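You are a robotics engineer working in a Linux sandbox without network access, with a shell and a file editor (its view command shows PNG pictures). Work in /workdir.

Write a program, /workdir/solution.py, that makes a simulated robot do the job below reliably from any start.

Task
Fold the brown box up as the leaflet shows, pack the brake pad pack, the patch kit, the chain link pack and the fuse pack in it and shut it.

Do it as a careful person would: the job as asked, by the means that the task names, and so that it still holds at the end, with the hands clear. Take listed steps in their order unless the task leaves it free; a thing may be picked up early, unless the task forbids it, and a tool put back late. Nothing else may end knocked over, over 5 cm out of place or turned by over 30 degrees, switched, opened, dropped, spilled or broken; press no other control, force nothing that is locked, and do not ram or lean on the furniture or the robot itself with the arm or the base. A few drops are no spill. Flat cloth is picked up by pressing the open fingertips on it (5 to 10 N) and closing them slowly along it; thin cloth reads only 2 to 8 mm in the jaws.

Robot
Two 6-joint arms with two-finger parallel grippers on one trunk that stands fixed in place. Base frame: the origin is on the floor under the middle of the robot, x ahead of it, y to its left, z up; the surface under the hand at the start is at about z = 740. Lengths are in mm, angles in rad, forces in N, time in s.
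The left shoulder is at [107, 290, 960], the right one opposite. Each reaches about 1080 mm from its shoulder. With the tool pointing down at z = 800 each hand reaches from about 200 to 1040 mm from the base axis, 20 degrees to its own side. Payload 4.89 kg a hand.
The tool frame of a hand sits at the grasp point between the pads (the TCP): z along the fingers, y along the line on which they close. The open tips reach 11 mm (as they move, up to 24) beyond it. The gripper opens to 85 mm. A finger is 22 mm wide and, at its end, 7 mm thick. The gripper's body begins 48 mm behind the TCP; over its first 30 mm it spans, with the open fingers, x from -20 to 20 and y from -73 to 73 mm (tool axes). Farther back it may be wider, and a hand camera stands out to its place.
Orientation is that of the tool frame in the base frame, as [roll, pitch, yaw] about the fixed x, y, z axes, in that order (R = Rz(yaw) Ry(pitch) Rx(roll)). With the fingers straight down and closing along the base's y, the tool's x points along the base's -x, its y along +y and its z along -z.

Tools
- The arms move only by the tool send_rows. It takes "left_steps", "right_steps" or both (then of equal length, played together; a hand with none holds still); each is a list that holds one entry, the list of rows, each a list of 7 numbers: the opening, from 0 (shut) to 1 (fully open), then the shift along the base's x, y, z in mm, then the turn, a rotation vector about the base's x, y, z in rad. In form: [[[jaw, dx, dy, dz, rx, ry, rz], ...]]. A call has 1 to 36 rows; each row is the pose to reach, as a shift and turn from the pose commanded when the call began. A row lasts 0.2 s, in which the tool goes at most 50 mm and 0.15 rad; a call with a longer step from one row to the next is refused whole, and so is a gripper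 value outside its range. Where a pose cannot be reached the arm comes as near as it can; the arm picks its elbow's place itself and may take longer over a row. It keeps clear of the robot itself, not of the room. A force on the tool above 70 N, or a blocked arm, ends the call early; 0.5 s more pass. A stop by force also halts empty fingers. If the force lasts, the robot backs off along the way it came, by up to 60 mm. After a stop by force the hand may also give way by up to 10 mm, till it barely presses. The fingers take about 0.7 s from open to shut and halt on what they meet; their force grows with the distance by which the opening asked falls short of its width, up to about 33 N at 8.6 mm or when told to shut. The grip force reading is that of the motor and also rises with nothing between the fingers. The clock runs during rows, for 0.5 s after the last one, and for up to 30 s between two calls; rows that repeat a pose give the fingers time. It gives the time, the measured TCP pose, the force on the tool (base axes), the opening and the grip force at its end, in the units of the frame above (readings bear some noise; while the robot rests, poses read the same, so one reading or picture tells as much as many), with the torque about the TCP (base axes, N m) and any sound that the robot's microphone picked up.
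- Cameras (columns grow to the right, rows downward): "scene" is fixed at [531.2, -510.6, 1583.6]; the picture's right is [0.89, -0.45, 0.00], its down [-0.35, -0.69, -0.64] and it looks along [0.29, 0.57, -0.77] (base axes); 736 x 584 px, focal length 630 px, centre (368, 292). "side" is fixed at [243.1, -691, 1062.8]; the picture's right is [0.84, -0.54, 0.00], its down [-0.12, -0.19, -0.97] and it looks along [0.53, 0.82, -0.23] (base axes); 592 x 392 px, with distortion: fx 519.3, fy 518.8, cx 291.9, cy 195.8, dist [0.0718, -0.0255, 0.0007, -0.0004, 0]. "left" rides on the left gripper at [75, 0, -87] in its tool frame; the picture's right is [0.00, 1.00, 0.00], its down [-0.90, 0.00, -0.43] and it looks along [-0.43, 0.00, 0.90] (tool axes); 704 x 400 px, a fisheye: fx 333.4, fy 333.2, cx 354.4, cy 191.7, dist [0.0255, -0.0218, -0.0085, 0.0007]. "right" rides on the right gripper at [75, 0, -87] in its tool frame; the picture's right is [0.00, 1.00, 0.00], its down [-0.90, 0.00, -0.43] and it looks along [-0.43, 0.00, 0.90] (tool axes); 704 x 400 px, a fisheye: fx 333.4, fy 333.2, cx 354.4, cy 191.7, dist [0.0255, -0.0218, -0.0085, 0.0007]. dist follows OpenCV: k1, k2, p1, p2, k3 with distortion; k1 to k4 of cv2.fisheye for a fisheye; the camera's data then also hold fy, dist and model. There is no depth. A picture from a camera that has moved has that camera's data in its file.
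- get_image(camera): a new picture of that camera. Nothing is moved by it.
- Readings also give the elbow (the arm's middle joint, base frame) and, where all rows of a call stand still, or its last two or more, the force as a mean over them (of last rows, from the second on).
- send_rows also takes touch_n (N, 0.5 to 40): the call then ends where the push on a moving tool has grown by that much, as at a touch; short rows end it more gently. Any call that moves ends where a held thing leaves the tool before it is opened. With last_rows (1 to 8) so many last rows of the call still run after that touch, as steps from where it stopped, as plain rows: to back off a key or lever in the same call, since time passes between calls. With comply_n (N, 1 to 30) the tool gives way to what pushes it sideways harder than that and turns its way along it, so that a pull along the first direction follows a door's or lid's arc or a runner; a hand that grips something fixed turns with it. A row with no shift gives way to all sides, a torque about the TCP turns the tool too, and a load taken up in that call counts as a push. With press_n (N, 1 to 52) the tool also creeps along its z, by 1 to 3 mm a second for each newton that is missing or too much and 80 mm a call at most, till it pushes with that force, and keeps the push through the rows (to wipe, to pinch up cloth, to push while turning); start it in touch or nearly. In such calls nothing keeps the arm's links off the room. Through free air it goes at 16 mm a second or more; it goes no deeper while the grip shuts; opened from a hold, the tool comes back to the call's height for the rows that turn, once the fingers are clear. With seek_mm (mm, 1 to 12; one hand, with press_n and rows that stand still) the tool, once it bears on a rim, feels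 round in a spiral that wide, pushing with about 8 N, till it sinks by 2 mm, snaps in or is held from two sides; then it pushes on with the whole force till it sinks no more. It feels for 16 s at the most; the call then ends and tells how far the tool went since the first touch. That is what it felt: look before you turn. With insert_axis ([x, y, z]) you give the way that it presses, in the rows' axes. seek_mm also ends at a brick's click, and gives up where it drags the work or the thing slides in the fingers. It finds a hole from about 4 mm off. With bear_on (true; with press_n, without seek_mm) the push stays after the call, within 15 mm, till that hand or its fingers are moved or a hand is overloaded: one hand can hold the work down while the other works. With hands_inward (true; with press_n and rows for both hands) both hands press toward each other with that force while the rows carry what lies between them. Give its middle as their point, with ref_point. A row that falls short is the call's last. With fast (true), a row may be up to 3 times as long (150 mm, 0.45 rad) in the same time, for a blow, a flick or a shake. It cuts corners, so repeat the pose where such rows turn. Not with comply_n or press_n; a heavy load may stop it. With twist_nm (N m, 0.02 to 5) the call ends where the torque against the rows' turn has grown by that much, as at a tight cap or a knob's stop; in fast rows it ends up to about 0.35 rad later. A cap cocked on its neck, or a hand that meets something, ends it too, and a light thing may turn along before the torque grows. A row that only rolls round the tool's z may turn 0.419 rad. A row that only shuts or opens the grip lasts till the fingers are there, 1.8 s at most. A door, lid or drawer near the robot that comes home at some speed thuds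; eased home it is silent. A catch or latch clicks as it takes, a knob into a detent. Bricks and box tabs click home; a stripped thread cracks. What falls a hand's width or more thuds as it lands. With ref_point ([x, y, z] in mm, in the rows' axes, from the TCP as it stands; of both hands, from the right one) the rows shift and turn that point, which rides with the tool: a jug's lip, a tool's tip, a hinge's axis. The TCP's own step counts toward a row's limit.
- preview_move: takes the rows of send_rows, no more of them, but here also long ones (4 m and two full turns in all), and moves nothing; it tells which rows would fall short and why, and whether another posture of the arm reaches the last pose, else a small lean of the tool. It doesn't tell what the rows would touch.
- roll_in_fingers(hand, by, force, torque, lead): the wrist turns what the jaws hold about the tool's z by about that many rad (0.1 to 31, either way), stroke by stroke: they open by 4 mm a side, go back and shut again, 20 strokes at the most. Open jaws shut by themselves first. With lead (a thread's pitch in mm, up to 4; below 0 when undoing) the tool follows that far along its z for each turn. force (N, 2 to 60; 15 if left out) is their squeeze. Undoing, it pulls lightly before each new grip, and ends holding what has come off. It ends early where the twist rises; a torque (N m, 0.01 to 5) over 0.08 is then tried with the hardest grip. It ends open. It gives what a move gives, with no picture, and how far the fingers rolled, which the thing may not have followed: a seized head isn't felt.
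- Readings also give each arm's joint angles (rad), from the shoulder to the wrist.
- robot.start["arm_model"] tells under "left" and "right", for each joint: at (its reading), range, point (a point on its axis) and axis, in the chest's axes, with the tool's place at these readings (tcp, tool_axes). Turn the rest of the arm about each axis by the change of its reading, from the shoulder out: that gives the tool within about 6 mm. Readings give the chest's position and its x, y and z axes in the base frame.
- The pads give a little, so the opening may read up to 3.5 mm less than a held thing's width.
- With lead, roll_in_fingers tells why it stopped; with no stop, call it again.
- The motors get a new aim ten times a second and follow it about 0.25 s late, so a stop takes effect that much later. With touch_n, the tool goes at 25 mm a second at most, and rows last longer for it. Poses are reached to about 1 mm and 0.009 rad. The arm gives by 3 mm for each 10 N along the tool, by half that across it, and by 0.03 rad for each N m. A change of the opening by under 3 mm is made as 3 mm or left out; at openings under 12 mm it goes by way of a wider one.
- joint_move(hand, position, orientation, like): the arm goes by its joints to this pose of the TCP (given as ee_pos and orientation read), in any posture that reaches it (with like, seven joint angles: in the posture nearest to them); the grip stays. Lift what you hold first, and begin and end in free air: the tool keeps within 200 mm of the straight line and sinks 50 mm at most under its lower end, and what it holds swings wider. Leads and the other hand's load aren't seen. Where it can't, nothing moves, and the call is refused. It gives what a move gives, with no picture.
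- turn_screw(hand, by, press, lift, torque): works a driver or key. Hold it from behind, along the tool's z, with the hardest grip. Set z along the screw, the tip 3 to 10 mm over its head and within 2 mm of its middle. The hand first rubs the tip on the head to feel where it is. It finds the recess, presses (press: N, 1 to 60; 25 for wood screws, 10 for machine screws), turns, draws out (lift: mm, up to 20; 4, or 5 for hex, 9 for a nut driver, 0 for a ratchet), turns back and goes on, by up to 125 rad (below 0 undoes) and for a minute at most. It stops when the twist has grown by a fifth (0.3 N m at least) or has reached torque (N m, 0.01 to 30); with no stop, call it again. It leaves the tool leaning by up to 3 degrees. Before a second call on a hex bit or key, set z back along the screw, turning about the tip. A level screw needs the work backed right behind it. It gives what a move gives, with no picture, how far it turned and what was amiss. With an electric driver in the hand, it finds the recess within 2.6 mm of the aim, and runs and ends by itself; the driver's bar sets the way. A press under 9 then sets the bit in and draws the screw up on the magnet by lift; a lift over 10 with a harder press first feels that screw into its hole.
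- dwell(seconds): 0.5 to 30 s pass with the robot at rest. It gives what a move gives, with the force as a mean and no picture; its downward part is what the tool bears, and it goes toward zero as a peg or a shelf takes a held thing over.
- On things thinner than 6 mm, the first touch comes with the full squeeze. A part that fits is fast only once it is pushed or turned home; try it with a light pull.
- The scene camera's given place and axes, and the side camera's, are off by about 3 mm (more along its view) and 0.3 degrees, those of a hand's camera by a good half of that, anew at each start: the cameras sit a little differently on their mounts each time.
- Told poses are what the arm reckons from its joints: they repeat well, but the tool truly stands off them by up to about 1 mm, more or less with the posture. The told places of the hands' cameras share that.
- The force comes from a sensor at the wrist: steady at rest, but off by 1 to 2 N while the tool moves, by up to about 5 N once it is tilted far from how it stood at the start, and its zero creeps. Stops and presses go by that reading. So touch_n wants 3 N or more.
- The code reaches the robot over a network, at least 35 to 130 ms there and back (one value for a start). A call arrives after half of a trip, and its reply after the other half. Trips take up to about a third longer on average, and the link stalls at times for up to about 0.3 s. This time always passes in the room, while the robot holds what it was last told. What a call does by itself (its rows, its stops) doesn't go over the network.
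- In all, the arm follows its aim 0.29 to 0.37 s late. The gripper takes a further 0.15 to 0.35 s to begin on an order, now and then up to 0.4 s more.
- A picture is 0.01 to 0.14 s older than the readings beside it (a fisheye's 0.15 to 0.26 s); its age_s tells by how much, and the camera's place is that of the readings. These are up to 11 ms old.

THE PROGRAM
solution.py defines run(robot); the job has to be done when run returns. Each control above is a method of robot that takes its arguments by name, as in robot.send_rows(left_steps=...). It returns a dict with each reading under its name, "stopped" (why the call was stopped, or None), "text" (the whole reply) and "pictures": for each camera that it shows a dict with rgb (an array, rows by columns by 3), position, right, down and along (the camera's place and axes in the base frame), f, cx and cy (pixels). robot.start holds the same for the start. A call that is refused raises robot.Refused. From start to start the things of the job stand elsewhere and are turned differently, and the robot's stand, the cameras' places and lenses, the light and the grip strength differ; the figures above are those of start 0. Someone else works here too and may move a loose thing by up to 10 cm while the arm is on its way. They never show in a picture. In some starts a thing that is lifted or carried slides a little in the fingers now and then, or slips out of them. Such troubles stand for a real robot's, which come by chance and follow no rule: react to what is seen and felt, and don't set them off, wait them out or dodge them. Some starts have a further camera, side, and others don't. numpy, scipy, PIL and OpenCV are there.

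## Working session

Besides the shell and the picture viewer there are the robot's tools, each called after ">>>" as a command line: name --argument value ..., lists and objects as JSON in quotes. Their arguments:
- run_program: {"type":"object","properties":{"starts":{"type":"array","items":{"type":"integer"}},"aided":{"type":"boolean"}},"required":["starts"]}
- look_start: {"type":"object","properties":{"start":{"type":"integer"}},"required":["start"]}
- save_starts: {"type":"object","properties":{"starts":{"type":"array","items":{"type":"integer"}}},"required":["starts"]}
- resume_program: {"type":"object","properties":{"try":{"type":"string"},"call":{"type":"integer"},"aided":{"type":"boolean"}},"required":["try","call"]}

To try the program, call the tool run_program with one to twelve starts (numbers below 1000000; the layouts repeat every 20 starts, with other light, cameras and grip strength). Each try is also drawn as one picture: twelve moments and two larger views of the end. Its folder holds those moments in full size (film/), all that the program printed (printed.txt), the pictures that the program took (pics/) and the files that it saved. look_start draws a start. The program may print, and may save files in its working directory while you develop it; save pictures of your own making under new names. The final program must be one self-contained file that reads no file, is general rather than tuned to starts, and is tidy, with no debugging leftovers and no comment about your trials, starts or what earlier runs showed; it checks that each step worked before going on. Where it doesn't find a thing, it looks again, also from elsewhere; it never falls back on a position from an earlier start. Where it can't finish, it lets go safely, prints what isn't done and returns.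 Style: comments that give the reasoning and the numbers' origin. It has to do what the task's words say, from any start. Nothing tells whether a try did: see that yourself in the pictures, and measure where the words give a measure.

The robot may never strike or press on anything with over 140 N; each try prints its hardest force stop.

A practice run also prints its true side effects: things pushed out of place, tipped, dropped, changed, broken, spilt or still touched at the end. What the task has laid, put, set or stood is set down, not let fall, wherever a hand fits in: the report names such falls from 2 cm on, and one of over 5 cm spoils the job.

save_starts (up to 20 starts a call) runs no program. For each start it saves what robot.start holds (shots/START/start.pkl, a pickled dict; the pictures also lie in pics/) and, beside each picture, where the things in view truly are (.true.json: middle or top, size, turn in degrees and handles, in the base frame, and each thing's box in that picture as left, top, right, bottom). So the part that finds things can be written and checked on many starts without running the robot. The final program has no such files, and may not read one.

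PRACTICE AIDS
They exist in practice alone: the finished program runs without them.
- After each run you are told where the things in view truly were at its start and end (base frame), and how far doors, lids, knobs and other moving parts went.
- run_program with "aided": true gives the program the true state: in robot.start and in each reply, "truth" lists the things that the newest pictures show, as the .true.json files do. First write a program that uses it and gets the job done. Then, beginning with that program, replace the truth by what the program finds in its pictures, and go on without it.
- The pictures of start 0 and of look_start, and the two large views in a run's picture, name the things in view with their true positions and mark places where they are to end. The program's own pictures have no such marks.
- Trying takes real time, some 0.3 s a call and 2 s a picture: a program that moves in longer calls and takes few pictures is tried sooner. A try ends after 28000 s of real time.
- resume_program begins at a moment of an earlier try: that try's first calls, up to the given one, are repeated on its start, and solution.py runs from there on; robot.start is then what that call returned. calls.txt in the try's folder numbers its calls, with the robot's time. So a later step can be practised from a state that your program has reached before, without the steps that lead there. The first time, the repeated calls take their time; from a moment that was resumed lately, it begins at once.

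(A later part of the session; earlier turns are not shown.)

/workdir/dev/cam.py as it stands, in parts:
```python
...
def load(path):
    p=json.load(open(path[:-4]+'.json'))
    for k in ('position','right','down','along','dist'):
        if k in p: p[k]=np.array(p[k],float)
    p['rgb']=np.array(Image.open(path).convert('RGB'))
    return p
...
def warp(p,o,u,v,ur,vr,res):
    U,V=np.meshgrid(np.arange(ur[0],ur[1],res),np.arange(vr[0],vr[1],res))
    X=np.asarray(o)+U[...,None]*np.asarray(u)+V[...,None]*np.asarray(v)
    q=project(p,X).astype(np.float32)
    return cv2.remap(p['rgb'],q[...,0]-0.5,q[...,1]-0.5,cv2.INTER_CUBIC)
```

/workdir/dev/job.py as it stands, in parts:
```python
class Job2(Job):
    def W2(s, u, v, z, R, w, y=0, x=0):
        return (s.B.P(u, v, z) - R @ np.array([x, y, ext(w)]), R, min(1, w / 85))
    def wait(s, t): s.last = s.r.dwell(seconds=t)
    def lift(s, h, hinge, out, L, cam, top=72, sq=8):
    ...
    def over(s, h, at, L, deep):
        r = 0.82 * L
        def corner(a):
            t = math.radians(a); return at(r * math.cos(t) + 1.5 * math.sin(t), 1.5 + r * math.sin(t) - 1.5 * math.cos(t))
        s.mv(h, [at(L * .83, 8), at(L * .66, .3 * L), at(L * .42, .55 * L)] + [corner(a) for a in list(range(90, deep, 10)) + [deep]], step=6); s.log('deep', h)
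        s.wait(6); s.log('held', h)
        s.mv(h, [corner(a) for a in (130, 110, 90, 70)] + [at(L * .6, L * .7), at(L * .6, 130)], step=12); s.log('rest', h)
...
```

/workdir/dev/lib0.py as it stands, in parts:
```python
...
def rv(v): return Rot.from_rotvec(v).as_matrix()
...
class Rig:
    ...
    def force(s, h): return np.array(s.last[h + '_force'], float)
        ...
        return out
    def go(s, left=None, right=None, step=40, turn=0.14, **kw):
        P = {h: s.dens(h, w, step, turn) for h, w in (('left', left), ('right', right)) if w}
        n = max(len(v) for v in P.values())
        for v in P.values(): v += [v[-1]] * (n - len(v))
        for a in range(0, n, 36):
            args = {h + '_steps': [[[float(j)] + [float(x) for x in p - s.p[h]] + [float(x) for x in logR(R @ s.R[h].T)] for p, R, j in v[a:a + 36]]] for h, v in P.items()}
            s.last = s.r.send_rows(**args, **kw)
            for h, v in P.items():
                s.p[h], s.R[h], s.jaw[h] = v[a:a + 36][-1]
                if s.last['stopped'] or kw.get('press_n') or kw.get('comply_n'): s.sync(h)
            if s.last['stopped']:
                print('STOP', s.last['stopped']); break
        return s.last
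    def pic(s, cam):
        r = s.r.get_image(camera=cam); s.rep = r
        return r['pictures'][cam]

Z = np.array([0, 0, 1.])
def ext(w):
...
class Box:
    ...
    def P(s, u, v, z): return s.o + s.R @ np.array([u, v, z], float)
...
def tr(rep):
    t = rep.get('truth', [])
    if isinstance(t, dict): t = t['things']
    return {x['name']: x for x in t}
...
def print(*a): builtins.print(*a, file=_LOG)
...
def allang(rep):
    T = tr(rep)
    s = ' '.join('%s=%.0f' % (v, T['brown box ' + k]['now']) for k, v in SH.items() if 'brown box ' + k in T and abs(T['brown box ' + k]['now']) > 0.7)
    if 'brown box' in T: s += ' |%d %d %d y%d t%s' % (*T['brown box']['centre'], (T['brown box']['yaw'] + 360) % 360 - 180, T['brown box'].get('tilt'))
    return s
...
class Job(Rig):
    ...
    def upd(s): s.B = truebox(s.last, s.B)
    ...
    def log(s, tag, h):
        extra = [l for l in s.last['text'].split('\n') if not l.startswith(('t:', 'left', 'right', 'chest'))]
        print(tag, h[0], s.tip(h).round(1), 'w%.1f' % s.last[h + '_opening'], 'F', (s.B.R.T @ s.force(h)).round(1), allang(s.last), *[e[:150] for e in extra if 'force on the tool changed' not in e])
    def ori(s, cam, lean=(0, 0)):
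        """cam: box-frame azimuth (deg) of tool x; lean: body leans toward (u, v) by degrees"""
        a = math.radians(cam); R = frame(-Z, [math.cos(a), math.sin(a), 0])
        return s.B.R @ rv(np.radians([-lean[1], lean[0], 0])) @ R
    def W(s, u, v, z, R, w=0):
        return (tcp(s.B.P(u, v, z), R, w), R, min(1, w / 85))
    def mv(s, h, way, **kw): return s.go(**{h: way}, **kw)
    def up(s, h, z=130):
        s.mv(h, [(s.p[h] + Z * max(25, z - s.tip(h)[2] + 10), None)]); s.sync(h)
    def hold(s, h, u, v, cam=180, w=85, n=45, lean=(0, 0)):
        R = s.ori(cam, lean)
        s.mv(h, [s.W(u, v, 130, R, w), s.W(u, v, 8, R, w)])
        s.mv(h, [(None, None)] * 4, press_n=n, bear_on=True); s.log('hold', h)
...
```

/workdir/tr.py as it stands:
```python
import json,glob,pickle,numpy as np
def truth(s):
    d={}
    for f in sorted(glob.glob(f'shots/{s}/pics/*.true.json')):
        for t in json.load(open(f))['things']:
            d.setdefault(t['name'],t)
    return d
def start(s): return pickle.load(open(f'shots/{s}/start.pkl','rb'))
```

>>> resume_program --try "014_start4" --call 79 --aided true

```text
start 4: the program ran to its end; ended at 275 s after 25 calls; force stops 0; side effects: none; picture: runs/016_start4/film.png
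truly, at the start (base frame, mm): brown box middle [545.0, 73.0, 741.0], turned -171.0 degrees; brake pad pack middle [493.0, 322.0, 750.0], turned 130.0 degrees; brown box inside top [545.0, 71.0, 743.0], turned -171.0 degrees; patch kit middle [657.0, 532.0, 750.0], turned -102.0 degrees; chain link pack middle [714.0, 300.0, 749.0], turned -15.0 degrees; fuse pack middle [586.0, 395.0, 749.0], turned -88.0 degrees; brown box back wall middle [563.0, -37.0, 741.0], turned to -0.0 degrees (shut 90.0, open 0.0); brown box left back ear middle [682.0, -17.0, 741.0], turned to 0.0 degrees (shut 90.0, open 0.0); brown box right back ear middle [443.0, -56.0, 741.0], turned to 0.0 degrees (shut 90.0, open 0.0); brown box left side middle [664.0, 92.0, 741.0], turned to 0.0 degrees (shut 90.0, open 0.0); brown box inner wall middle [518.0, 237.0, 741.0], turned to -0.0 degrees (shut 90.0, open 0.0); brown box right side middle [425.0, 53.0, 741.0], turned to 0.0 degrees (shut 90.0, open 0.0); brown box lid middle [580.0, -142.0, 741.0], turned to 0.0 degrees (shut 90.0, open 0.0); brown box wall top middle [522.0, 210.0, 741.0], turned to -0.0 degrees (shut 90.0, open 0.0); brown box front wall middle [527.0, 182.0, 741.0], turned to -0.0 degrees (shut 90.0, open 0.0); brown box left lid wing middle [690.0, -127.0, 741.0], turned to 0.0 degrees (shut 90.0, open 0.0)
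truly, at the end (base frame, mm): brown box middle [545.0, 58.0, 742.0], turned -177.0 degrees; brake pad pack middle [493.0, 322.0, 750.0], turned 130.0 degrees; brown box inside top [545.0, 57.0, 743.0], turned -177.0 degrees; patch kit middle [657.0, 532.0, 750.0], turned -102.0 degrees; chain link pack middle [714.0, 300.0, 749.0], turned -15.0 degrees; fuse pack middle [586.0, 395.0, 749.0], turned -88.0 degrees; brown box inner wall middle [538.0, 167.0, 792.0], turned to 92.7 degrees (shut 90.0, open 0.0); brown box wall top middle [537.0, 185.0, 776.0], turned to 11.9 degrees (shut 90.0, open 0.0); brown box right side middle [447.0, 53.0, 766.0], turned to 87.6 degrees (shut 90.0, open 0.0); brown box left front ear middle [608.0, 146.0, 767.0], turned to 88.8 degrees (shut 90.0, open 0.0); brown box front wall middle [539.0, 164.0, 757.0], turned to 39.7 degrees (shut 90.0, open 0.0); brown box right back ear middle [480.0, -29.0, 767.0], turned to 89.3 degrees (shut 90.0, open 0.0); brown box right front ear middle [472.0, 139.0, 767.0], turned to 87.5 degrees (shut 90.0, open 0.0); brown box left side middle [642.0, 64.0, 766.0], turned to 88.4 degrees (shut 90.0, open 0.0); brown box left back ear middle [619.0, -21.0, 767.0], turned to 89.3 degrees (shut 90.0, open 0.0); brown box back wall middle [552.0, -53.0, 742.0], turned to -0.2 degrees (shut 90.0, open 0.0)
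truly, parts that move: brown box back wall turns from 90 (shut) to 0 (open) degrees: -0 at the start, -1.6 to 0.4 on the way, -0.2 at the end; brown box left back ear turns from 90 (shut) to 0 (open) degrees: 0 at the start, 0 to 89.6 on the way, 89.3 at the end; brown box right back ear turns from 90 (shut) to 0 (open) degrees: 0 at the start, 0 to 89.6 on the way, 89.3 at the end; brown box left side turns from 90 (shut) to 0 (open) degrees: 0 at the start, 0 to 90.6 on the way, 88.4 at the end; brown box inner wall turns from 90 (shut) to 0 (open) degrees: -0 at the start, -0 to 112.6 on the way, 92.7 at the end; brown box right side turns from 90 (shut) to 0 (open) degrees: 0 at the start, 0 to 90.9 on the way, 87.6 at the end; brown box lid turns from 90 (shut) to 0 (open) degrees: 0 at the start, -0.6 to 0.2 on the way, 0.1 at the end; brown box wall top turns from 90 (shut) to 0 (open) degrees: -0 at the start, -0 to 12.9 on the way, 11.9 at the end
```

```bash
cd /workdir && ./lg 220 | sed 's/Sn=.. Sf=.. //; s/Enb=.. Efb=.. //'
```

```text
on l [29.8 85.9 58.8] w0.0 F [0.6 1.8 1.3] Enf=90 FW=89 WT=12 IW=92 |550 72 741 y10 t0
sw0 r [-44.5  50.   66.3] w0.0 F [ 1.5 -0.5  0.4] Enf=90 FW=49 WT=12 IW=92 |553 52 741 y9 t0
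sw 200 r [-44.5  50.4  47.7] w0.0 F [ 0.8 -0.   5. ] Enf=90 FW=42 WT=12 IW=112 |553 52 741 y9 t0
sw 220 r [-44.2  55.6  46.8] w0.0 F [-0.9 -3.5 21.7] Enf=88 FW=41 WT=12 IW=112 BW=-2 |553 52 747 y9 t4
sw 240 r [-44.6  60.1  28.7] w0.0 F [1.2 0.1 0.3] Enf=84 FW=40 WT=12 IW=96 |553 54 741 y8 t0
sw 255 r [-44.4  65.1  25.2] w0.0 F [ 1.4 -0.7  1. ] Enf=83 FW=41 WT=12 IW=98 |550 56 742 y7 t0
sw 265 r [-44.5  69.5  22.3] w0.0 F [ 1.3 -0.9  0.9] Enf=82 FW=41 WT=12 IW=100 |546 58 742 y5 t0
sw 270 r [-44.6  71.6  21.6] w0.0 F [ 1.3 -1.5  1.1] Enf=82 FW=41 WT=12 IW=100 |545 59 742 y4 t0
sw ease r [-44.6  69.9  21.4] w0.0 F [ 1.5 -0.4  0.2] Enf=82 FW=41 WT=12 IW=100 |545 59 742 y4 t0
iron 35 3 l [30.7 82.9 54.4] w0.0 F [0.5 0.2 0.9] Enf=82 Eff=87 FW=41 WT=12 IW=106 |545 59 742 y4 t0
iron 25 6 l [31.2 81.4 51.3] w0.0 F [0.3 2.  3.9] Enf=82 Eff=87 FW=39 WT=13 IW=107 |545 58 742 y4 t0
iron 15 8 l [31.1 80.8 50.4] w0.0 F [-0.8  3.   8.7] Enf=83 Eff=87 FW=39 WT=13 IW=109 |545 58 742 y4 t0
iron 5 10 l [31.3 80.8 51.5] w0.0 F [-2.5  4.6 18. ] Enf=84 Eff=87 FW=40 WT=13 IW=109 |545 58 742 y4 t0
iron 0 11 l [31.4 81.2 52.4] w0.0 F [-5.1  3.9 24.8] Enf=84 Eff=87 FW=40 WT=13 IW=110 |545 58 742 y4 t0
iron 0 14 l [31.5 81.1 52. ] w0.0 F [-6.7  5.  31.2] Enf=84 Eff=87 FW=39 WT=13 IW=110 |545 58 742 y4 t0
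held l [31.6 81.  51. ] w0.0 F [-6.   5.4 29.1] Enf=85 Eff=87 FW=39 WT=13 IW=111 |545 58 742 y3 t0
r away l [31.7 80.7 49.8] w0.0 F [-4.4  2.5 25.9] Enf=88 Eff=89 FW=39 WT=13 IW=113 |545 58 742 y3 t0
up l [ 30.2  81.3 128.9] w0.0 F [-0.3 -0.1  0.2] Enf=88 Eff=89 FW=40 WT=12 IW=93 |545 58 742 y3 t0
Enf=88 Eff=89 FW=40 WT=12 IW=93 |545 58 742 y3 t0
```

```bash
cd /workdir && cat > dev/e4.py <<'E'
def run(robot):
    g = Job2(robot)
    g.B = Box((550, 73), math.radians(9.6)); g.upd()
    h = 'left'; U = -30; LU = -20
    def O(phi): return g.B.R @ rv([-math.radians(phi), 0, 0]) @ g.B.R.T @ g.ori(180, (LU, 0))
    R = O(35); w = 39
    def outer(v, z, R, w): return g.W2(U, v, z, R, w, w / 2)
    g.mv(h, [outer(165, 140, R, w), outer(165, 46, R, w)]); g.log('r0', h)
    g.mv(h, [outer(v, z, R, w) for v, z in ((150, 42), (130, 41), (115, 40), (100, 39), (87, 38))], step=6); g.log('r1', h)
    for phi, w, z in ((27, 39, 32), (18, 37, 27), (10, 32, 24), (4, 22, 22), (0, 14, 20), (0, 8, 20)):
        for k in range(2):
            g.mv(h, [outer(87.5 if w > 10 else 86.5, z, O(phi), w), (None, None), (None, None)], step=6, turn=0.05); g.log('r2', h)
            if not g.last['stopped']: break
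    g.up('right')
    Rr = g.ori(-90, (8, 0))
    g.mv('right', [g.W(62, -60, 130, Rr)])
    g.mv('right', [g.W(62, 81, 100, Rr), g.W(62, 81, 64, Rr)]); g.log('above', 'right')
    g.pic('scene'); g.pic('side'); g.pic('left')
    for z in range(57, 36, -3):
        g.mv('right', [g.W(62, 81, z, Rr), (None, None)], step=3); g.log('press', 'right')
        if g.force('right')[2] > 45: break
    g.wait(2); g.log('held', 'right')
    for w in (11, 14):
        g.mv(h, [(None, None, w / 85)] * 6); g.log('ease', h); g.log('ease', 'right')
    g.pic('left')
    g.up('right'); g.log('r up', h)
    g.mv(h, [(None, None, .4)] * 4); g.log('open', h)
    g.up(h); g.log('up', h)
    g.pic('scene'); g.pic('side'); print(allang(g.rep))
E
cat dev/lib0.py dev/job.py dev/e4.py > solution.py
```

```text
(no output)
```

>>> resume_program --try "011_start4" --call 76 --aided true

```text
start 4: the program ran to its end; ended at 280 s after 30 calls; force stops 0; side effects: none; picture: runs/017_start4/film.png
truly, at the start (base frame, mm): brown box middle [545.0, 73.0, 741.0], turned -171.0 degrees; brake pad pack middle [493.0, 322.0, 750.0], turned 130.0 degrees; brown box inside top [545.0, 71.0, 743.0], turned -171.0 degrees; patch kit middle [657.0, 532.0, 750.0], turned -102.0 degrees; chain link pack middle [714.0, 300.0, 749.0], turned -15.0 degrees; fuse pack middle [586.0, 395.0, 749.0], turned -88.0 degrees; brown box back wall middle [563.0, -37.0, 741.0], turned to -0.0 degrees (shut 90.0, open 0.0); brown box left back ear middle [682.0, -17.0, 741.0], turned to 0.0 degrees (shut 90.0, open 0.0); brown box right back ear middle [443.0, -56.0, 741.0], turned to 0.0 degrees (shut 90.0, open 0.0); brown box left side middle [664.0, 92.0, 741.0], turned to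 0.0 degrees (shut 90.0, open 0.0); brown box inner wall middle [518.0, 237.0, 741.0], turned to -0.0 degrees (shut 90.0, open 0.0); brown box right side middle [425.0, 53.0, 741.0], turned to 0.0 degrees (shut 90.0, open 0.0); brown box lid middle [580.0, -142.0, 741.0], turned to 0.0 degrees (shut 90.0, open 0.0); brown box wall top middle [522.0, 210.0, 741.0], turned to -0.0 degrees (shut 90.0, open 0.0); brown box front wall middle [527.0, 182.0, 741.0], turned to -0.0 degrees (shut 90.0, open 0.0); brown box left lid wing middle [690.0, -127.0, 741.0], turned to 0.0 degrees (shut 90.0, open 0.0)
truly, at the end (base frame, mm): brown box middle [552.0, 73.0, 742.0], turned -170.0 degrees; brake pad pack middle [493.0, 322.0, 750.0], turned 129.0 degrees; brown box inside top [552.0, 71.0, 743.0], turned -170.0 degrees; patch kit middle [657.0, 532.0, 750.0], turned -102.0 degrees; chain link pack middle [714.0, 300.0, 749.0], turned -15.0 degrees; fuse pack middle [586.0, 395.0, 749.0], turned -88.0 degrees; brown box wall top middle [537.0, 155.0, 791.0], turned to 82.0 degrees (shut 90.0, open 0.0); brown box left front ear middle [603.0, 167.0, 767.0], turned to 89.6 degrees (shut 90.0, open 0.0); brown box right front ear middle [470.0, 143.0, 767.0], turned to 89.6 degrees (shut 90.0, open 0.0); brown box inner wall middle [537.0, 151.0, 767.0], turned to 97.1 degrees (shut 90.0, open 0.0); brown box front wall middle [536.0, 158.0, 766.0], turned to 89.5 degrees (shut 90.0, open 0.0); brown box left side middle [647.0, 90.0, 766.0], turned to 89.0 degrees (shut 90.0, open 0.0); brown box right side middle [456.0, 56.0, 766.0], turned to 88.8 degrees (shut 90.0, open 0.0); brown box left back ear middle [635.0, 3.0, 767.0], turned to 89.6 degrees (shut 90.0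, open 0.0); brown box right back ear middle [498.0, -22.0, 767.0], turned to 89.6 degrees (shut 90.0, open 0.0); brown box back wall middle [571.0, -37.0, 742.0], turned to -0.1 degrees (shut 90.0, open 0.0)
truly, parts that move: brown box back wall turns from 90 (shut) to 0 (open) degrees: -0 at the start, -1 to 0.4 on the way, -0.1 at the end; brown box left back ear turns from 90 (shut) to 0 (open) degrees: 0 at the start, 0 to 89.6 on the way, 89.6 at the end; brown box right back ear turns from 90 (shut) to 0 (open) degrees: 0 at the start, 0 to 89.6 on the way, 89.6 at the end; brown box left side turns from 90 (shut) to 0 (open) degrees: 0 at the start, 0 to 89 on the way, 89 at the end; brown box inner wall turns from 90 (shut) to 0 (open) degrees: -0 at the start, -0 to 133.3 on the way, 97.1 at the end; brown box right side turns from 90 (shut) to 0 (open) degrees: 0 at the start, 0 to 88.8 on the way, 88.8 at the end; brown box lid turns from 90 (shut) to 0 (open) degrees: 0 at the start, -0.3 to 0.1 on the way, 0.1 at the end; brown box wall top turns from 90 (shut) to 0 (open) degrees: -0 at the start, -0.5 to 82 on the way, 82 at the end
```

```bash
cd /workdir && ./lg 220 | sed 's/Sn=.. Sf=.. //; s/Enb=.. Efb=.. //'
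```

```text
r0 l [-30.  148.9  57.6] w39.1 F [ 0.5 -0.4  0.8] Enf=90 Eff=90 FW=49 WT=1 IW=39 |550 73 741 y10 t0
r1 l [-29.4  72.7  49.7] w40.1 F [0.1 4.5 2.9] Enf=90 Eff=90 FW=90 WT=6 IW=83 |550 73 741 y10 t0
r2 l [-29.2  71.1  42.3] w40.1 F [0.9 2.  3.8] Enf=90 Eff=90 FW=90 WT=8 IW=98 |550 73 741 y10 t0
r2 l [-29.   70.9  34.4] w37.9 F [0.4 3.1 4.8] Enf=90 Eff=90 FW=90 WT=9 IW=112 |550 73 741 y10 t0
r2 l [-29.2  72.5  28.4] w32.9 F [0.6 1.9 4.9] Enf=90 Eff=90 FW=90 WT=9 IW=126 |550 73 741 y10 t0
r2 l [-28.9  75.9  25.4] w24.7 F [-0.4  0.3  8.9] Enf=90 Eff=90 FW=90 WT=15 IW=133 |550 73 741 y10 t0
r2 l [-29.   79.5  21.9] w17.5 F [ 0.8 -1.1  4.8] Enf=90 Eff=90 FW=90 WT=35 IW=128 |550 73 741 y10 t0
r2 l [-28.8  82.3  21.2] w12.5 F [ 0.9 -1.9  3.1] Enf=90 Eff=90 FW=91 WT=48 IW=125 |550 73 741 y10 t0
above r [61.5 81.  64.4] w0.0 F [-0.  -0.2 -0.1] Enf=90 Eff=90 FW=90 WT=56 IW=121 |550 73 741 y10 t0
press r [61.9 80.9 57.1] w0.0 F [-0.1 -0.2  0.6] Enf=90 FW=90 WT=56 IW=121 |550 73 741 y10 t0
press r [61.5 80.9 54.8] w0.0 F [-0.5 -0.4  2.3] Enf=90 FW=90 WT=56 IW=121 |550 73 741 y10 t0
press r [61.5 80.9 54.3] w0.0 F [-1.8 -1.3  8.4] Enf=90 FW=90 WT=57 IW=121 |550 73 741 y10 t0
press r [61.6 81.1 54.1] w0.0 F [-3.  -1.6 12.9] Enf=90 FW=90 WT=58 IW=120 |550 73 742 y10 t0
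press r [61.7 81.3 53.9] w0.0 F [-4.6 -2.6 18.8] Enf=90 FW=90 WT=59 IW=120 |550 73 742 y10 t0
press r [62.  80.9 52.7] w0.0 F [-5.8 -4.  22.6] Enf=90 FW=90 WT=72 IW=109 |550 72 742 y10 t0
press r [62.  80.8 51.7] w0.0 F [-6.1 -4.5 25.4] Enf=90 FW=90 WT=80 IW=100 |551 72 742 y10 t0 heard: click, click
held r [62.1 80.9 51.7] w0.0 F [-5.9 -4.2 25.6] Enf=90 FW=90 WT=80 IW=100 |551 72 742 y10 t0
ease l [-28.5  82.7  19.7] w11.5 F [0.  0.  0.5] Enf=90 FW=90 WT=81 IW=98 BW=-1 |551 73 742 y10 t1
ease r [62.6 81.5 51.7] w0.0 F [-5.9 -3.4 26.3] Enf=90 FW=90 WT=81 IW=98 BW=-1 |551 73 742 y10 t1
ease l [-29.   82.6  20.1] w14.4 F [ 0.1 -0.7  0.7] Enf=90 FW=90 WT=82 IW=97 BW=-1 |552 73 743 y10 t1
ease r [62.8 81.5 51.7] w0.0 F [-5.1 -2.8 25.7] Enf=90 FW=90 WT=82 IW=97 BW=-1 |552 73 743 y10 t1
r up l [-28.7  82.6  19.8] w14.4 F [-0.2 -0.6  0.8] Enf=90 FW=90 WT=82 IW=97 |552 73 742 y10 t0
open l [-30.   82.1  20.8] w34.3 F [ 0.2 -0.4  0.9] Enf=90 FW=90 WT=82 IW=97 |552 73 742 y10 t0
up l [-30.1  82.5 139.6] w34.3 F [-0.1  0.1  0.4] Enf=90 FW=90 WT=82 IW=97 |552 73 742 y10 t0
Enf=90 FW=90 WT=82 IW=97 |552 73 742 y10 t0
```

```bash
cd /workdir
tail -3 runs/017_start4/calls.txt; python3 - <<'E'
import sys; sys.path.insert(0,'dev')
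import tr, numpy as np, math
acc={}
for s in range(20):
    T=tr.truth(s)
    T=T if isinstance(T,dict) else {x['name']:x for x in T}
    b=T['brown box']; y=math.radians(b['yaw']+180); c=np.array(b['centre'][:2]); R=np.array([[math.cos(y),-math.sin(y)],[math.sin(y),math.cos(y)]])
    for k,v in T.items():
        if 'pivot' in v and 'brown' in k: acc.setdefault(k,[]).append(np.r_[R.T@(np.array(v['pivot'][:2])-c),R.T@(np.array(v['centre'][:2])-c)])
for k,v in acc.items(): print(k,len(v),np.mean(v,0).round(1))
E
ls v | head -50; cat dev/cam.py
```

```text
104 279.5 s send_rows
105 279.5 s get_image
106 279.6 s get_image
brown box right back ear 20 [-121.7  -83.5 -120.9 -111.1]
brown box right lid wing 13 [ -92.  -217.4 -111.  -220.6]
brown box right side 19 [ -96.4   -0.4 -121.1   -0.3]
brown box back wall 20 [ 2.000e-01 -8.670e+01  1.000e-01 -1.115e+02]
brown box lid 19 [ 1.000e-01 -1.357e+02  2.000e-01 -2.175e+02]
brown box right front ear 13 [-121.6   83.  -121.   112.4]
brown box lid flap 7 [-1.000e-01 -2.986e+02 -0.000e+00 -3.188e+02]
brown box front wall 15 [-1.000e-01  8.650e+01 -3.000e-01  1.112e+02]
brown box left lid wing 9 [  91.9 -217.4  110.9 -220.6]
brown box left back ear 16 [ 121.8  -83.2  121.1 -110.8]
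brown box left side 16 [ 9.640e+01 -0.000e+00  1.211e+02  1.000e-01]
brown box wall top 14 [-1.000e-01  1.354e+02 -2.000e-01  1.391e+02]
brown box inner wall 10 [  0.  142.2   0.  166.5]
brown box left front ear 5 [121.5  83.5 120.6 112.8]
a.png
b.png
leaf.png
scenes0.png
scenes1.png
scenes2.png
scenes3.png
import json, numpy as np, cv2
from PIL import Image
def load(path):
    p=json.load(open(path[:-4]+'.json'))
    for k in ('position','right','down','along','dist'):
        if k in p: p[k]=np.array(p[k],float)
    p['rgb']=np.array(Image.open(path).convert('RGB'))
    return p
def project(p,X):
    X=np.asarray(X,float)-p['position']
    x,y,z=X@p['right'],X@p['down'],X@p['along']
    fx=p['f'];fy=p.get('fy',fx);m=p.get('model')
    if m=='fisheye':
        r=np.hypot(x,y)+1e-9;t=np.arctan2(r,z);k=p['dist'];t2=t*t
        s=t*(1+t2*(k[0]+t2*(k[1]+t2*(k[2]+t2*k[3]))))/r
        a,b=x*s,y*s
    else:
        a,b=x/z,y/z
        if m:
            k=p['dist'];r2=a*a+b*b;s=1+r2*(k[0]+r2*(k[1]+r2*k[4]))
            a,b=a*s+2*k[2]*a*b+k[3]*(r2+2*a*a),b*s+k[2]*(r2+2*b*b)+2*k[3]*a*b
    return np.stack([fx*a+p['cx'],fy*b+p['cy']],-1)
def warp(p,o,u,v,ur,vr,res):
    U,V=np.meshgrid(np.arange(ur[0],ur[1],res),np.arange(vr[0],vr[1],res))
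    X=np.asarray(o)+U[...,None]*np.asarray(u)+V[...,None]*np.asarray(v)
    q=project(p,X).astype(np.float32)
    return cv2.remap(p['rgb'],q[...,0]-0.5,q[...,1]-0.5,cv2.INTER_CUBIC)
```

```bash
cd /workdir && cat > dev/e5.py <<'E'
def run(robot):
    g = Job2(robot)
    g.B = Box((552, 73), math.radians(10)); g.upd()
    g.mv('left', [g.W(0, 200, 200, g.ori(180))])
    g.mv('right', [g.W(0, -230, 170, g.ori(180, (0, 0)), 85)])
    g.pic('right'); g.pic('scene')
    g.mv('right', [g.W(-160, -230, 160, g.ori(180))])
    g.hold('left', 85, -225)
    g.over('right', g.lift('right', (-92, -230), (-1, 0), 41, 180), 41, 160)
    g.mv('right', [g.W(-100, -330, 160, g.ori(180))])
    g.up('left'); g.upd()
    g.mv('left', [g.W(170, -200, 160, g.ori(180))])
    g.hold('right', -66, -245)
    g.over('left', g.lift('left', (92, -225), (1, 0), 41, 180), 41, 160)
    g.mv('left', [g.W(100, -50, 160, g.ori(90))])
    g.up('right'); g.upd()
    g.mv('right', [g.W(0, -350, 160, g.ori(-90))])
    g.pic('scene')
    g.hold('left', 0, -116, cam=90)
    at = g.lift('right', (0, -298.7), (0, -1), 40.3, -90)
    L = 40.3; r = .82 * L
    def corner(a):
        t = math.radians(a); return at(r * math.cos(t) + 1.5 * math.sin(t), 1.5 + r * math.sin(t) - 1.5 * math.cos(t))
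    g.mv('right', [at(L * .83, 8), at(L * .66, .3 * L), at(L * .42, .55 * L)] + [corner(a) for a in (90, 100, 110)], step=6); g.log('deep', 'right')
    g.wait(6)
    g.mv('right', [corner(a) for a in (90, 70, 55)] + [at(L * .8, L * .8), at(L * .8, 130)], step=12); g.log('rest', 'right')
    g.up('left'); g.upd()
    g.hold('left', 0, 40, cam=90, n=25)
    g.pic('scene')
    h = 'right'; R = g.ori(180)
    g.mv(h, [g.W(0, -306, 130, R, 55), g.W(0, -306, 17, R, 55)])
    g.mv(h, [g.W(0, -298.7, 17, R, 0)] + [(None, None)] * 5); g.log('grip', h)
    def arc(a):
        t = math.radians(a); k = a * .4
        return g.W(0, -86.5 - 212.7 * math.cos(t) + 15.5 * math.sin(math.radians(k)), 1.5 + 212.7 * math.sin(t) + 15.5 * math.cos(math.radians(k)), g.ori(180, (0, k)), 0)
    for a0 in (0, 20, 40):
        g.mv(h, [arc(a) for a in range(a0 + 4, a0 + 21, 4)], step=15); g.log('haul', h)
    g.pic('scene')
    g.mv(h, [arc(a) for a in range(64, 81, 4)], step=15); g.log('haul', h)
    g.pic('scene')
    g.wait(5)
    g.mv(h, [arc(a) for a in range(76, 49, -4)], step=15); g.log('back', h)
    g.mv(h, [(None, None, .7)] * 4 + [(g.p[h] - 70 * g.R[h][:, 2], None)]); g.log('rest', h)
    g.pic('scene'); g.pic('side'); print(allang(g.rep))
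E
cat dev/lib0.py dev/job.py dev/e5.py > solution.py
```

```text
(no output)
```

>>> resume_program --try "017_start4" --call 106 --aided true

```text
start 4: the program ran to its end; ended at 436 s after 62 calls; force stops 0; side effects: spares box is still touched; picture: runs/018_start4/film.png
truly, at the start (base frame, mm): brown box middle [545.0, 73.0, 741.0], turned -171.0 degrees; brake pad pack middle [493.0, 322.0, 750.0], turned 130.0 degrees; brown box inside top [545.0, 71.0, 743.0], turned -171.0 degrees; patch kit middle [657.0, 532.0, 750.0], turned -102.0 degrees; chain link pack middle [714.0, 300.0, 749.0], turned -15.0 degrees; fuse pack middle [586.0, 395.0, 749.0], turned -88.0 degrees; brown box back wall middle [563.0, -37.0, 741.0], turned to -0.0 degrees (shut 90.0, open 0.0); brown box left back ear middle [682.0, -17.0, 741.0], turned to 0.0 degrees (shut 90.0, open 0.0); brown box right back ear middle [443.0, -56.0, 741.0], turned to 0.0 degrees (shut 90.0, open 0.0); brown box left side middle [664.0, 92.0, 741.0], turned to 0.0 degrees (shut 90.0, open 0.0); brown box inner wall middle [518.0, 237.0, 741.0], turned to -0.0 degrees (shut 90.0, open 0.0); brown box right side middle [425.0, 53.0, 741.0], turned to 0.0 degrees (shut 90.0, open 0.0); brown box lid middle [580.0, -142.0, 741.0], turned to 0.0 degrees (shut 90.0, open 0.0); brown box wall top middle [522.0, 210.0, 741.0], turned to -0.0 degrees (shut 90.0, open 0.0); brown box front wall middle [527.0, 182.0, 741.0], turned to -0.0 degrees (shut 90.0, open 0.0); brown box left lid wing middle [690.0, -127.0, 741.0], turned to 0.0 degrees (shut 90.0, open 0.0)
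truly, at the end (base frame, mm): brown box middle [555.0, 82.0, 741.0], turned -170.0 degrees; brake pad pack middle [493.0, 322.0, 750.0], turned 129.0 degrees; brown box inside top [555.0, 80.0, 743.0], turned -170.0 degrees; patch kit middle [657.0, 532.0, 750.0], turned -102.0 degrees; chain link pack middle [714.0, 300.0, 749.0], turned -15.0 degrees; fuse pack middle [586.0, 395.0, 749.0], turned -88.0 degrees; brown box inner wall middle [541.0, 160.0, 767.0], turned to 97.4 degrees (shut 90.0, open 0.0); brown box front wall middle [539.0, 167.0, 766.0], turned to 89.5 degrees (shut 90.0, open 0.0); brown box wall top middle [540.0, 164.0, 791.0], turned to 81.7 degrees (shut 90.0, open 0.0); brown box right front ear middle [473.0, 152.0, 767.0], turned to 89.6 degrees (shut 90.0, open 0.0); brown box left front ear middle [607.0, 176.0, 767.0], turned to 89.6 degrees (shut 90.0, open 0.0); brown box right side middle [459.0, 64.0, 766.0], turned to 88.8 degrees (shut 90.0, open 0.0); brown box left side middle [650.0, 99.0, 766.0], turned to 88.9 degrees (shut 90.0, open 0.0); brown box right back ear middle [501.0, -13.0, 767.0], turned to 89.5 degrees (shut 90.0, open 0.0); brown box left back ear middle [638.0, 12.0, 766.0], turned to 89.5 degrees (shut 90.0, open 0.0); brown box back wall middle [575.0, -28.0, 741.0], turned to 0.0 degrees (shut 90.0, open 0.0)
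truly, parts that move: brown box back wall turns from 90 (shut) to 0 (open) degrees: -0 at the start, -1 to 0.4 on the way, 0 at the end; brown box left back ear turns from 90 (shut) to 0 (open) degrees: 0 at the start, 0 to 89.6 on the way, 89.5 at the end; brown box right back ear turns from 90 (shut) to 0 (open) degrees: 0 at the start, 0 to 89.6 on the way, 89.5 at the end; brown box left side turns from 90 (shut) to 0 (open) degrees: 0 at the start, 0 to 89 on the way, 88.9 at the end; brown box inner wall turns from 90 (shut) to 0 (open) degrees: -0 at the start, -0 to 133.3 on the way, 97.4 at the end; brown box right side turns from 90 (shut) to 0 (open) degrees: 0 at the start, 0 to 88.8 on the way, 88.8 at the end; brown box lid turns from 90 (shut) to 0 (open) degrees: 0 at the start, 0 to 10.8 on the way, 0 at the end; brown box wall top turns from 90 (shut) to 0 (open) degrees: -0 at the start, -0.5 to 82 on the way, 81.7 at the end
```

```bash
cd /workdir && ./lg 220 | sed 's/Sn=.. Sf=.. //; s/E[nf][bf]=[89][089] //g; s/WT=.. IW=.. //'
```

```text
hold l [  84.9 -226.2    1.8] w85.9 F [-9.7  5.9 32.5] |552 73 742 y10 t0
edge r [-142.7 -229.9   -0.4] w0.0 F [ 0.3 -0.1  1.3] |554 73 742 y10 t0
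lifted r [-115.3 -230.4   37.8] w0.0 F [-11.1  -3.   13.6] Wn=68 |556 73 742 y10 t0
released r [-147.1 -229.8    8.4] w0.0 F [-0.2 -0.4  0.2] Wn=35 |556 73 742 y10 t0
deep r [ -70.  -229.7   16.7] w0.0 F [-0.8 -1.   4.2] Wn=154 |556 73 742 y10 t0
held r [ -69.8 -229.8   16.5] w0.0 F [-0.5 -1.   3.8] Wn=154 |556 72 742 y10 t0
rest r [-127.  -229.7  129.6] w0.0 F [-0.3 -0.6 -0.3] Wn=91 |556 72 742 y10 t0
hold r [ -66.2 -245.1    1.5] w85.9 F [-9.9 -2.1 38.5] Wn=91 |555 73 742 y10 t0
edge l [ 144.2 -225.2   -0. ] w0.0 F [1.3 0.7 0.7] Wn=91 Wf=1 |555 73 742 y10 t0
lifted l [ 115.3 -224.5   33.7] w0.0 F [4.9 1.4 1.1] Wn=91 Wf=74 |554 73 742 y10 t0
released l [ 148.5 -225.3    7.8] w0.0 F [-0.2 -0.3  0.5] Wn=91 Wf=40 |554 73 742 y10 t0
deep l [  72.9 -224.8   17.5] w0.0 F [4.6 1.3 6.9] Wn=91 Wf=153 |554 73 742 y10 t0
held l [  72.7 -224.8   17.4] w0.0 F [ 5.2 -0.   6.2] Wn=91 Wf=154 |554 73 742 y10 t0
rest l [ 127.2 -225.1  129.6] w0.0 F [-0.6 -0.1 -0.3] Wn=91 Wf=90 |554 73 742 y10 t0
hold l [   0.6 -116.1    1.9] w85.7 F [-8.  10.1 39.7] IW=97 Wn=91 Wf=90 |554 73 741 y10 t0
edge r [   0.3 -351.    -0.5] w0.0 F [ 1.  -3.2  0.7] IW=97 Wn=91 Wf=90 |554 73 741 y10 t0
lifted r [   1.6 -335.8   36.4] w0.0 F [  1.2 -43.5   7. ] IW=97 LID=11 Wn=91 Wf=90 |554 84 741 y10 t0
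released r [  -0.2 -354.7    8. ] w0.0 F [ 0.2 -0.3  0.4] IW=97 FL=1 Wn=91 Wf=90 |555 84 741 y10 t0
deep r [  -0.4 -299.9   33.3] w0.0 F [-0.1 -0.3  0.3] IW=97 FL=1 Wn=90 Wf=90 |555 83 741 y10 t0
rest r [  -0.3 -342.3  129.5] w0.0 F [-0.4 -0.5 -0.2] IW=97 FL=1 Wn=90 Wf=90 |555 83 741 y10 t0
STOP stopped in row 4 (left hand): the held thing left the tool; the commanded pose is now the measured one
hold l [ 0.1 40.7  2. ] w85.7 F [-4.   5.7 24.5] FW=90 |554 82 741 y10 t0
grip r [   0.6 -297.8   16.4] w0.0 F [-0.6 -0.5  0. ] FW=90 FL=1 Wf=90 |554 82 741 y10 t0
haul r [   0.3 -284.1   89. ] w0.0 F [-0.4 -0.6 -0.3] FW=90 FL=1 |554 82 741 y10 t0
haul r [   0.  -244.6  152.6] w0.0 F [-1.  -0.8 -0.3] FW=90 |555 82 741 y10 t0
haul r [   0.2 -186.2  199.2] w0.0 F [-1.2 -0.8 -0.6] FW=90 |555 82 741 y10 t0
haul r [  -0.2 -114.7  223.4] w0.0 F [-1.8 -0.8  0. ] FW=90 |555 82 741 y10 t0
back r [   0.6 -211.6  183. ] w0.0 F [-1.1 -0.7  0.1] FW=90 |555 82 741 y10 t0
rest r [   0.  -184.8  253.1] w60.0 F [-1.5 -0.6 -0.3] FW=90 |555 82 741 y10 t0
FW=90 |555 82 741 y10 t0
```

```bash
cd /workdir && grep -n get_image runs/018_start4/calls.txt | tail -9; ls runs/018_start4/pics; python3 - <<'E'
import sys; sys.path.insert(0,'dev')
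import cam, numpy as np, math, glob
from PIL import Image
f=sorted(glob.glob('runs/018_start4/pics/*_right.png'))[0]
p=cam.load(f); y=math.radians(10); u=np.array([math.cos(y),math.sin(y),0]); v=np.array([-u[1],u[0],0])
im=cam.warp(p,[552,73,743],v,u,(-350,-80),(-150,150),.4)
Image.fromarray(np.clip(im*1.5,0,255).astype('uint8')).save('v/a.png')
E
```

```text
106:106 279.6 s get_image
109:109 284.4 s get_image
110:110 284.4 s get_image
140:140 368.8 s get_image
155:155 407.6 s get_image
161:161 421.1 s get_image
163:163 423.9 s get_image
167:167 435.8 s get_image
168:168 435.8 s get_image
141_side.json
141_side.png
144_right.json
144_right.png
145_scene.json
145_scene.png
179_scene.json
179_scene.png
195_scene.json
195_scene.png
201_scene.json
201_scene.png
203_scene.json
203_scene.png
207_scene.json
207_scene.png
208_side.json
208_side.png
```

View /workdir/v/a.png

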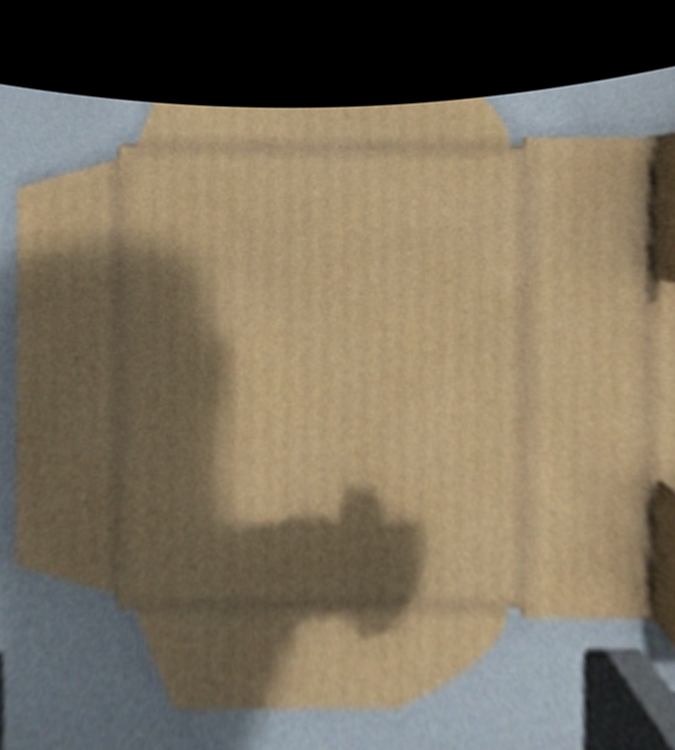

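```bash
cd /workdir && python3 - <<'E'
s=open('dev/lib0.py').read()
s=s.replace("""                print('STOP', s.last['stopped']); break
""","""                print('STOP', s.last['stopped'])
                if 'left the tool' in s.last['stopped'] and again < 3:
                    import re
                    k = a + int(re.search(r'row (\\d+)', s.last['stopped']).group(1)) - 1
                    return s.go(**{h: v[k:] for h, v in P.items()}, step=step, turn=turn, again=again + 1, **kw)
                break
""").replace("step=40, turn=0.14, **kw):","step=40, turn=0.14, again=0, **kw):")
open('dev/lib0.py','w').write(s)
s=open('dev/e5.py').read()
a=s.index("    g.mv('left', [g.W(0, 200"); b=s.index("    g.hold('left', 0, -116")
s=s[:a]+s[b:].replace("0, -116","0, -170")
s=s.replace("Box((552, 73)","Box((554, 73)")
open('dev/e6.py','w').write(s)
E
cat dev/lib0.py dev/job.py dev/e6.py > solution.py
```

```text
(no output)
```

>>> resume_program --try "018_start4" --call 140 --aided true

```text
start 4: the program ran to its end; ended at 437 s after 28 calls; force stops 0; side effects: spares box is still touched; picture: runs/019_start4/film.png
truly, at the start (base frame, mm): brown box middle [545.0, 73.0, 741.0], turned -171.0 degrees; brake pad pack middle [493.0, 322.0, 750.0], turned 130.0 degrees; brown box inside top [545.0, 71.0, 743.0], turned -171.0 degrees; patch kit middle [657.0, 532.0, 750.0], turned -102.0 degrees; chain link pack middle [714.0, 300.0, 749.0], turned -15.0 degrees; fuse pack middle [586.0, 395.0, 749.0], turned -88.0 degrees; brown box back wall middle [563.0, -37.0, 741.0], turned to -0.0 degrees (shut 90.0, open 0.0); brown box left back ear middle [682.0, -17.0, 741.0], turned to 0.0 degrees (shut 90.0, open 0.0); brown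 box right back ear middle [443.0, -56.0, 741.0], turned to 0.0 degrees (shut 90.0, open 0.0); brown box left side middle [664.0, 92.0, 741.0], turned to 0.0 degrees (shut 90.0, open 0.0); brown box inner wall middle [518.0, 237.0, 741.0], turned to -0.0 degrees (shut 90.0, open 0.0); brown box right side middle [425.0, 53.0, 741.0], turned to 0.0 degrees (shut 90.0, open 0.0); brown box lid middle [580.0, -142.0, 741.0], turned to 0.0 degrees (shut 90.0, open 0.0); brown box wall top middle [522.0, 210.0, 741.0], turned to -0.0 degrees (shut 90.0, open 0.0); brown box front wall middle [527.0, 182.0, 741.0], turned to -0.0 degrees (shut 90.0, open 0.0); brown box left lid wing middle [690.0, -127.0, 741.0], turned to 0.0 degrees (shut 90.0, open 0.0)
truly, at the end (base frame, mm): brown box middle [556.0, 72.0, 741.0], turned -170.0 degrees; brake pad pack middle [493.0, 322.0, 750.0], turned 129.0 degrees; brown box inside top [556.0, 71.0, 743.0], turned -170.0 degrees; patch kit middle [657.0, 532.0, 750.0], turned -102.0 degrees; chain link pack middle [714.0, 300.0, 749.0], turned -15.0 degrees; fuse pack middle [586.0, 395.0, 749.0], turned -88.0 degrees; brown box inner wall middle [541.0, 151.0, 767.0], turned to 97.4 degrees (shut 90.0, open 0.0); brown box front wall middle [540.0, 158.0, 766.0], turned to 89.5 degrees (shut 90.0, open 0.0); brown box wall top middle [541.0, 155.0, 791.0], turned to 81.7 degrees (shut 90.0, open 0.0); brown box right front ear middle [474.0, 142.0, 767.0], turned to 89.6 degrees (shut 90.0, open 0.0); brown box left side middle [651.0, 90.0, 766.0], turned to 88.9 degrees (shut 90.0, open 0.0); brown box right side middle [460.0, 55.0, 766.0], turned to 88.8 degrees (shut 90.0, open 0.0); brown box left back ear middle [639.0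, 3.0, 766.0], turned to 89.5 degrees (shut 90.0, open 0.0); brown box right back ear middle [502.0, -22.0, 767.0], turned to 89.5 degrees (shut 90.0, open 0.0); brown box back wall middle [575.0, -34.0, 753.0], turned to 28.6 degrees (shut 90.0, open 0.0); brown box lid flap middle [605.0, -198.0, 861.0], turned to 57.7 degrees (shut 90.0, open 0.0)
truly, parts that move: brown box back wall turns from 90 (shut) to 0 (open) degrees: -0 at the start, -0.2 to 73.5 on the way, 28.6 at the end; brown box left back ear turns from 90 (shut) to 0 (open) degrees: 0 at the start, 0 to 89.6 on the way, 89.5 at the end; brown box right back ear turns from 90 (shut) to 0 (open) degrees: 0 at the start, 0 to 89.6 on the way, 89.5 at the end; brown box left side turns from 90 (shut) to 0 (open) degrees: 0 at the start, 0 to 89 on the way, 88.9 at the end; brown box inner wall turns from 90 (shut) to 0 (open) degrees: -0 at the start, -0 to 97.4 on the way, 97.4 at the end; brown box right side turns from 90 (shut) to 0 (open) degrees: 0 at the start, 0 to 88.8 on the way, 88.8 at the end; brown box lid turns from 90 (shut) to 0 (open) degrees: 0 at the start, -0.1 to 12.4 on the way, 4 at the end; brown box wall top turns from 90 (shut) to 0 (open) degrees: -0 at the start, -0 to 82 on the way, 81.7 at the end
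```

```bash
cd /workdir && ./lg 220 | sed 's/Sn=.. Sf=.. //; s/E[nf][bf]=[89][089] //g; s/WT=.. //; s/IW=.. //'
```

```text
hold l [  -0.1 -169.6    1.8] w85.7 F [-7.4  9.3 36.9] Wn=91 Wf=90 |554 73 742 y10 t0
edge r [   0.4 -350.8   -0.5] w0.0 F [ 0.2 -3.2  0.3] Wn=91 Wf=90 |554 73 742 y10 t0
lifted r [   0.9 -322.3   37.4] w0.0 F [-0.4 -7.4  9.9] FL=74 Wn=91 Wf=90 |554 73 742 y10 t0
released r [  -0.3 -355.4    7.9] w0.0 F [-0.2 -0.4 -0.1] FL=40 Wn=91 Wf=90 |555 73 742 y10 t0
deep r [  -0.2 -301.4   32.8] w0.0 F [-0.8 -4.4 -0.8] FL=108 Wn=90 Wf=90 |555 73 742 y10 t0
rest r [  -0.5 -341.9  130.2] w0.0 F [-0.3 -0.8  0.1] FL=62 Wn=90 Wf=90 |555 73 742 y10 t0
hold l [ 0.5 39.7  2. ] w85.7 F [-5.4  4.2 24.7] FW=90 FL=62 |555 73 741 y10 t0
grip r [   0.3 -299.1   17.1] w2.9 F [-0.2 -2.9  0.3] FW=90 FL=90 Wn=90 Wf=90 |555 73 741 y10 t0
haul r [   0.3 -284.    88.8] w2.9 F [-2.2 -1.2 -1.1] FW=90 LID=10 FL=76 Wn=90 Wf=90 |555 73 741 y10 t0
haul r [   0.5 -245.4  151.8] w3.1 F [-1.8 -0.7 -1.6] FW=90 LID=12 FL=63 Wn=90 Wf=90 |555 73 741 y10 t0
haul r [   0.3 -186.6  199. ] w2.9 F [-1.1 -1.1 -0.8] FW=90 LID=12 FL=51 Wn=90 Wf=90 |555 73 741 y10 t0
haul r [   0.4 -115.5  223.3] w2.9 F [-4.4 -1.2 -2.1] FW=90 BW=73 LID=10 FL=40 |555 72 741 y10 t0
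back r [   0.7 -211.4  184.1] w2.9 F [ 0.2 -1.7  1. ] FW=90 LID=4 FL=57 Wn=90 Wf=90 |555 72 741 y10 t0
rest r [   0.5 -185.6  253.4] w59.5 F [-1.4 -0.2 -0.5] FW=90 BW=29 FL=58 |556 72 741 y10 t0
FW=90 BW=29 FL=58 |556 72 741 y10 t0
```

```bash
cd /workdir && tail -1 runs/019_start4/calls.txt; cat > dev/e7.py <<'E'
def run(robot):
    g = Job2(robot)
    g.B = Box((556, 72), math.radians(10)); g.upd()
    g.up('left', 100)
    def face(v, z, lean, x=0): return g.W2(0, v, z, g.ori(90, (0, lean)), 0, 0, x)
    g.mv('left', [face(84, 100, 30, 11), face(84, 57, 30, 11)])
    try:
        g.mv('left', [(None, None)] * 4, press_n=20, bear_on=True, insert_axis=[0, 0, -1])
    except Exception as e:
        print('refused', e); g.mv('left', [face(84, 48, 30, 11)], step=3)
    g.log('holder', 'left')
    h = 'right'; w = 58; phi = 45
    def push(v, z, phi, outer): return g.W2(0, v, z, g.ori(180, (0, -phi)), w, w / 2 + 7 * outer)
    def onlid(bw, lid, r, phi, outer):
        a = math.radians(bw); b = math.radians(bw + lid)
        return push(-86.5 - 49.5 * math.cos(a) - r * math.cos(b) - 1.5 * math.sin(b), 1.5 + 49.5 * math.sin(a) + r * math.sin(b) - 1.5 * math.cos(b), phi, outer)
    g.mv(h, [push(-330, 240, 30, 1), push(-330, 120, 60, 1), onlid(15, 4, 150, 60, 1)]); g.log('under', h)
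    g.pic('scene'); g.pic('side')
    g.mv(h, [onlid(a, 4, 150, 60, 1) for a in range(20, 61, 10)] + [onlid(70, 4, 120, 55, 1), onlid(80, 4, 90, 50, 1), onlid(90, 0, 60, 45, 1)], step=15); g.log('upright', h)
    g.pic('scene')
    for lid in (15, 30, 40, 50):
        g.mv(h, [onlid(90, lid - 5, 48, 42, lid < 48), onlid(90, lid, 47, 42, lid < 48)], step=5); g.log('lid %d' % lid, h)
    g.pic('scene'); g.pic('left')
    g.mv('left', [face(100, 66, 30, 11), face(130, 75, 30, 11)]); g.log('let go', 'left')
    for lid in (60, 68):
        g.mv(h, [onlid(90, lid, 46, 40, 0)], step=5); g.log('lid %d' % lid, h)
    g.pic('left')
    g.mv('left', [face(115, 92, 15, -11)]); g.log('pre', 'left')
    g.mv('left', [face(90, 92, 15, -11), face(69, 91, 15, -11)], step=5); g.log('flap in', 'left')
    g.pic('scene'); g.pic('left')
    for z, v, zr in ((82, 71, 67.5), (72, 73, 64.5), (62, 75, 61.5)):
        g.go(left=[face(v, z, 15, -11)], right=[push(-44.5, zr, 40, 0)], step=5); g.log('down', h); g.log('down', 'left')
    g.mv('left', [face(100, 70, 15, -11), face(120, 100, 15, -11)], step=8); g.log('left away', h)
    for zr in (57, 53, 50, 47):
        g.mv(h, [push(-44.5, zr, 40, 0)], step=3); g.log('shut', h)
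    g.wait(5); g.log('held', h)
    g.mv(h, [(g.p[h] - 80 * g.R[h][:, 2], None)], step=10); g.log('free', h)
    g.pic('scene'); g.pic('left')
    g.wait(20); g.log('later', h)
    g.pic('scene'); g.pic('side'); print(allang(g.rep))
E
cat dev/lib0.py dev/job.py dev/e7.py > solution.py
```

```text
168 436.8 s get_image
```

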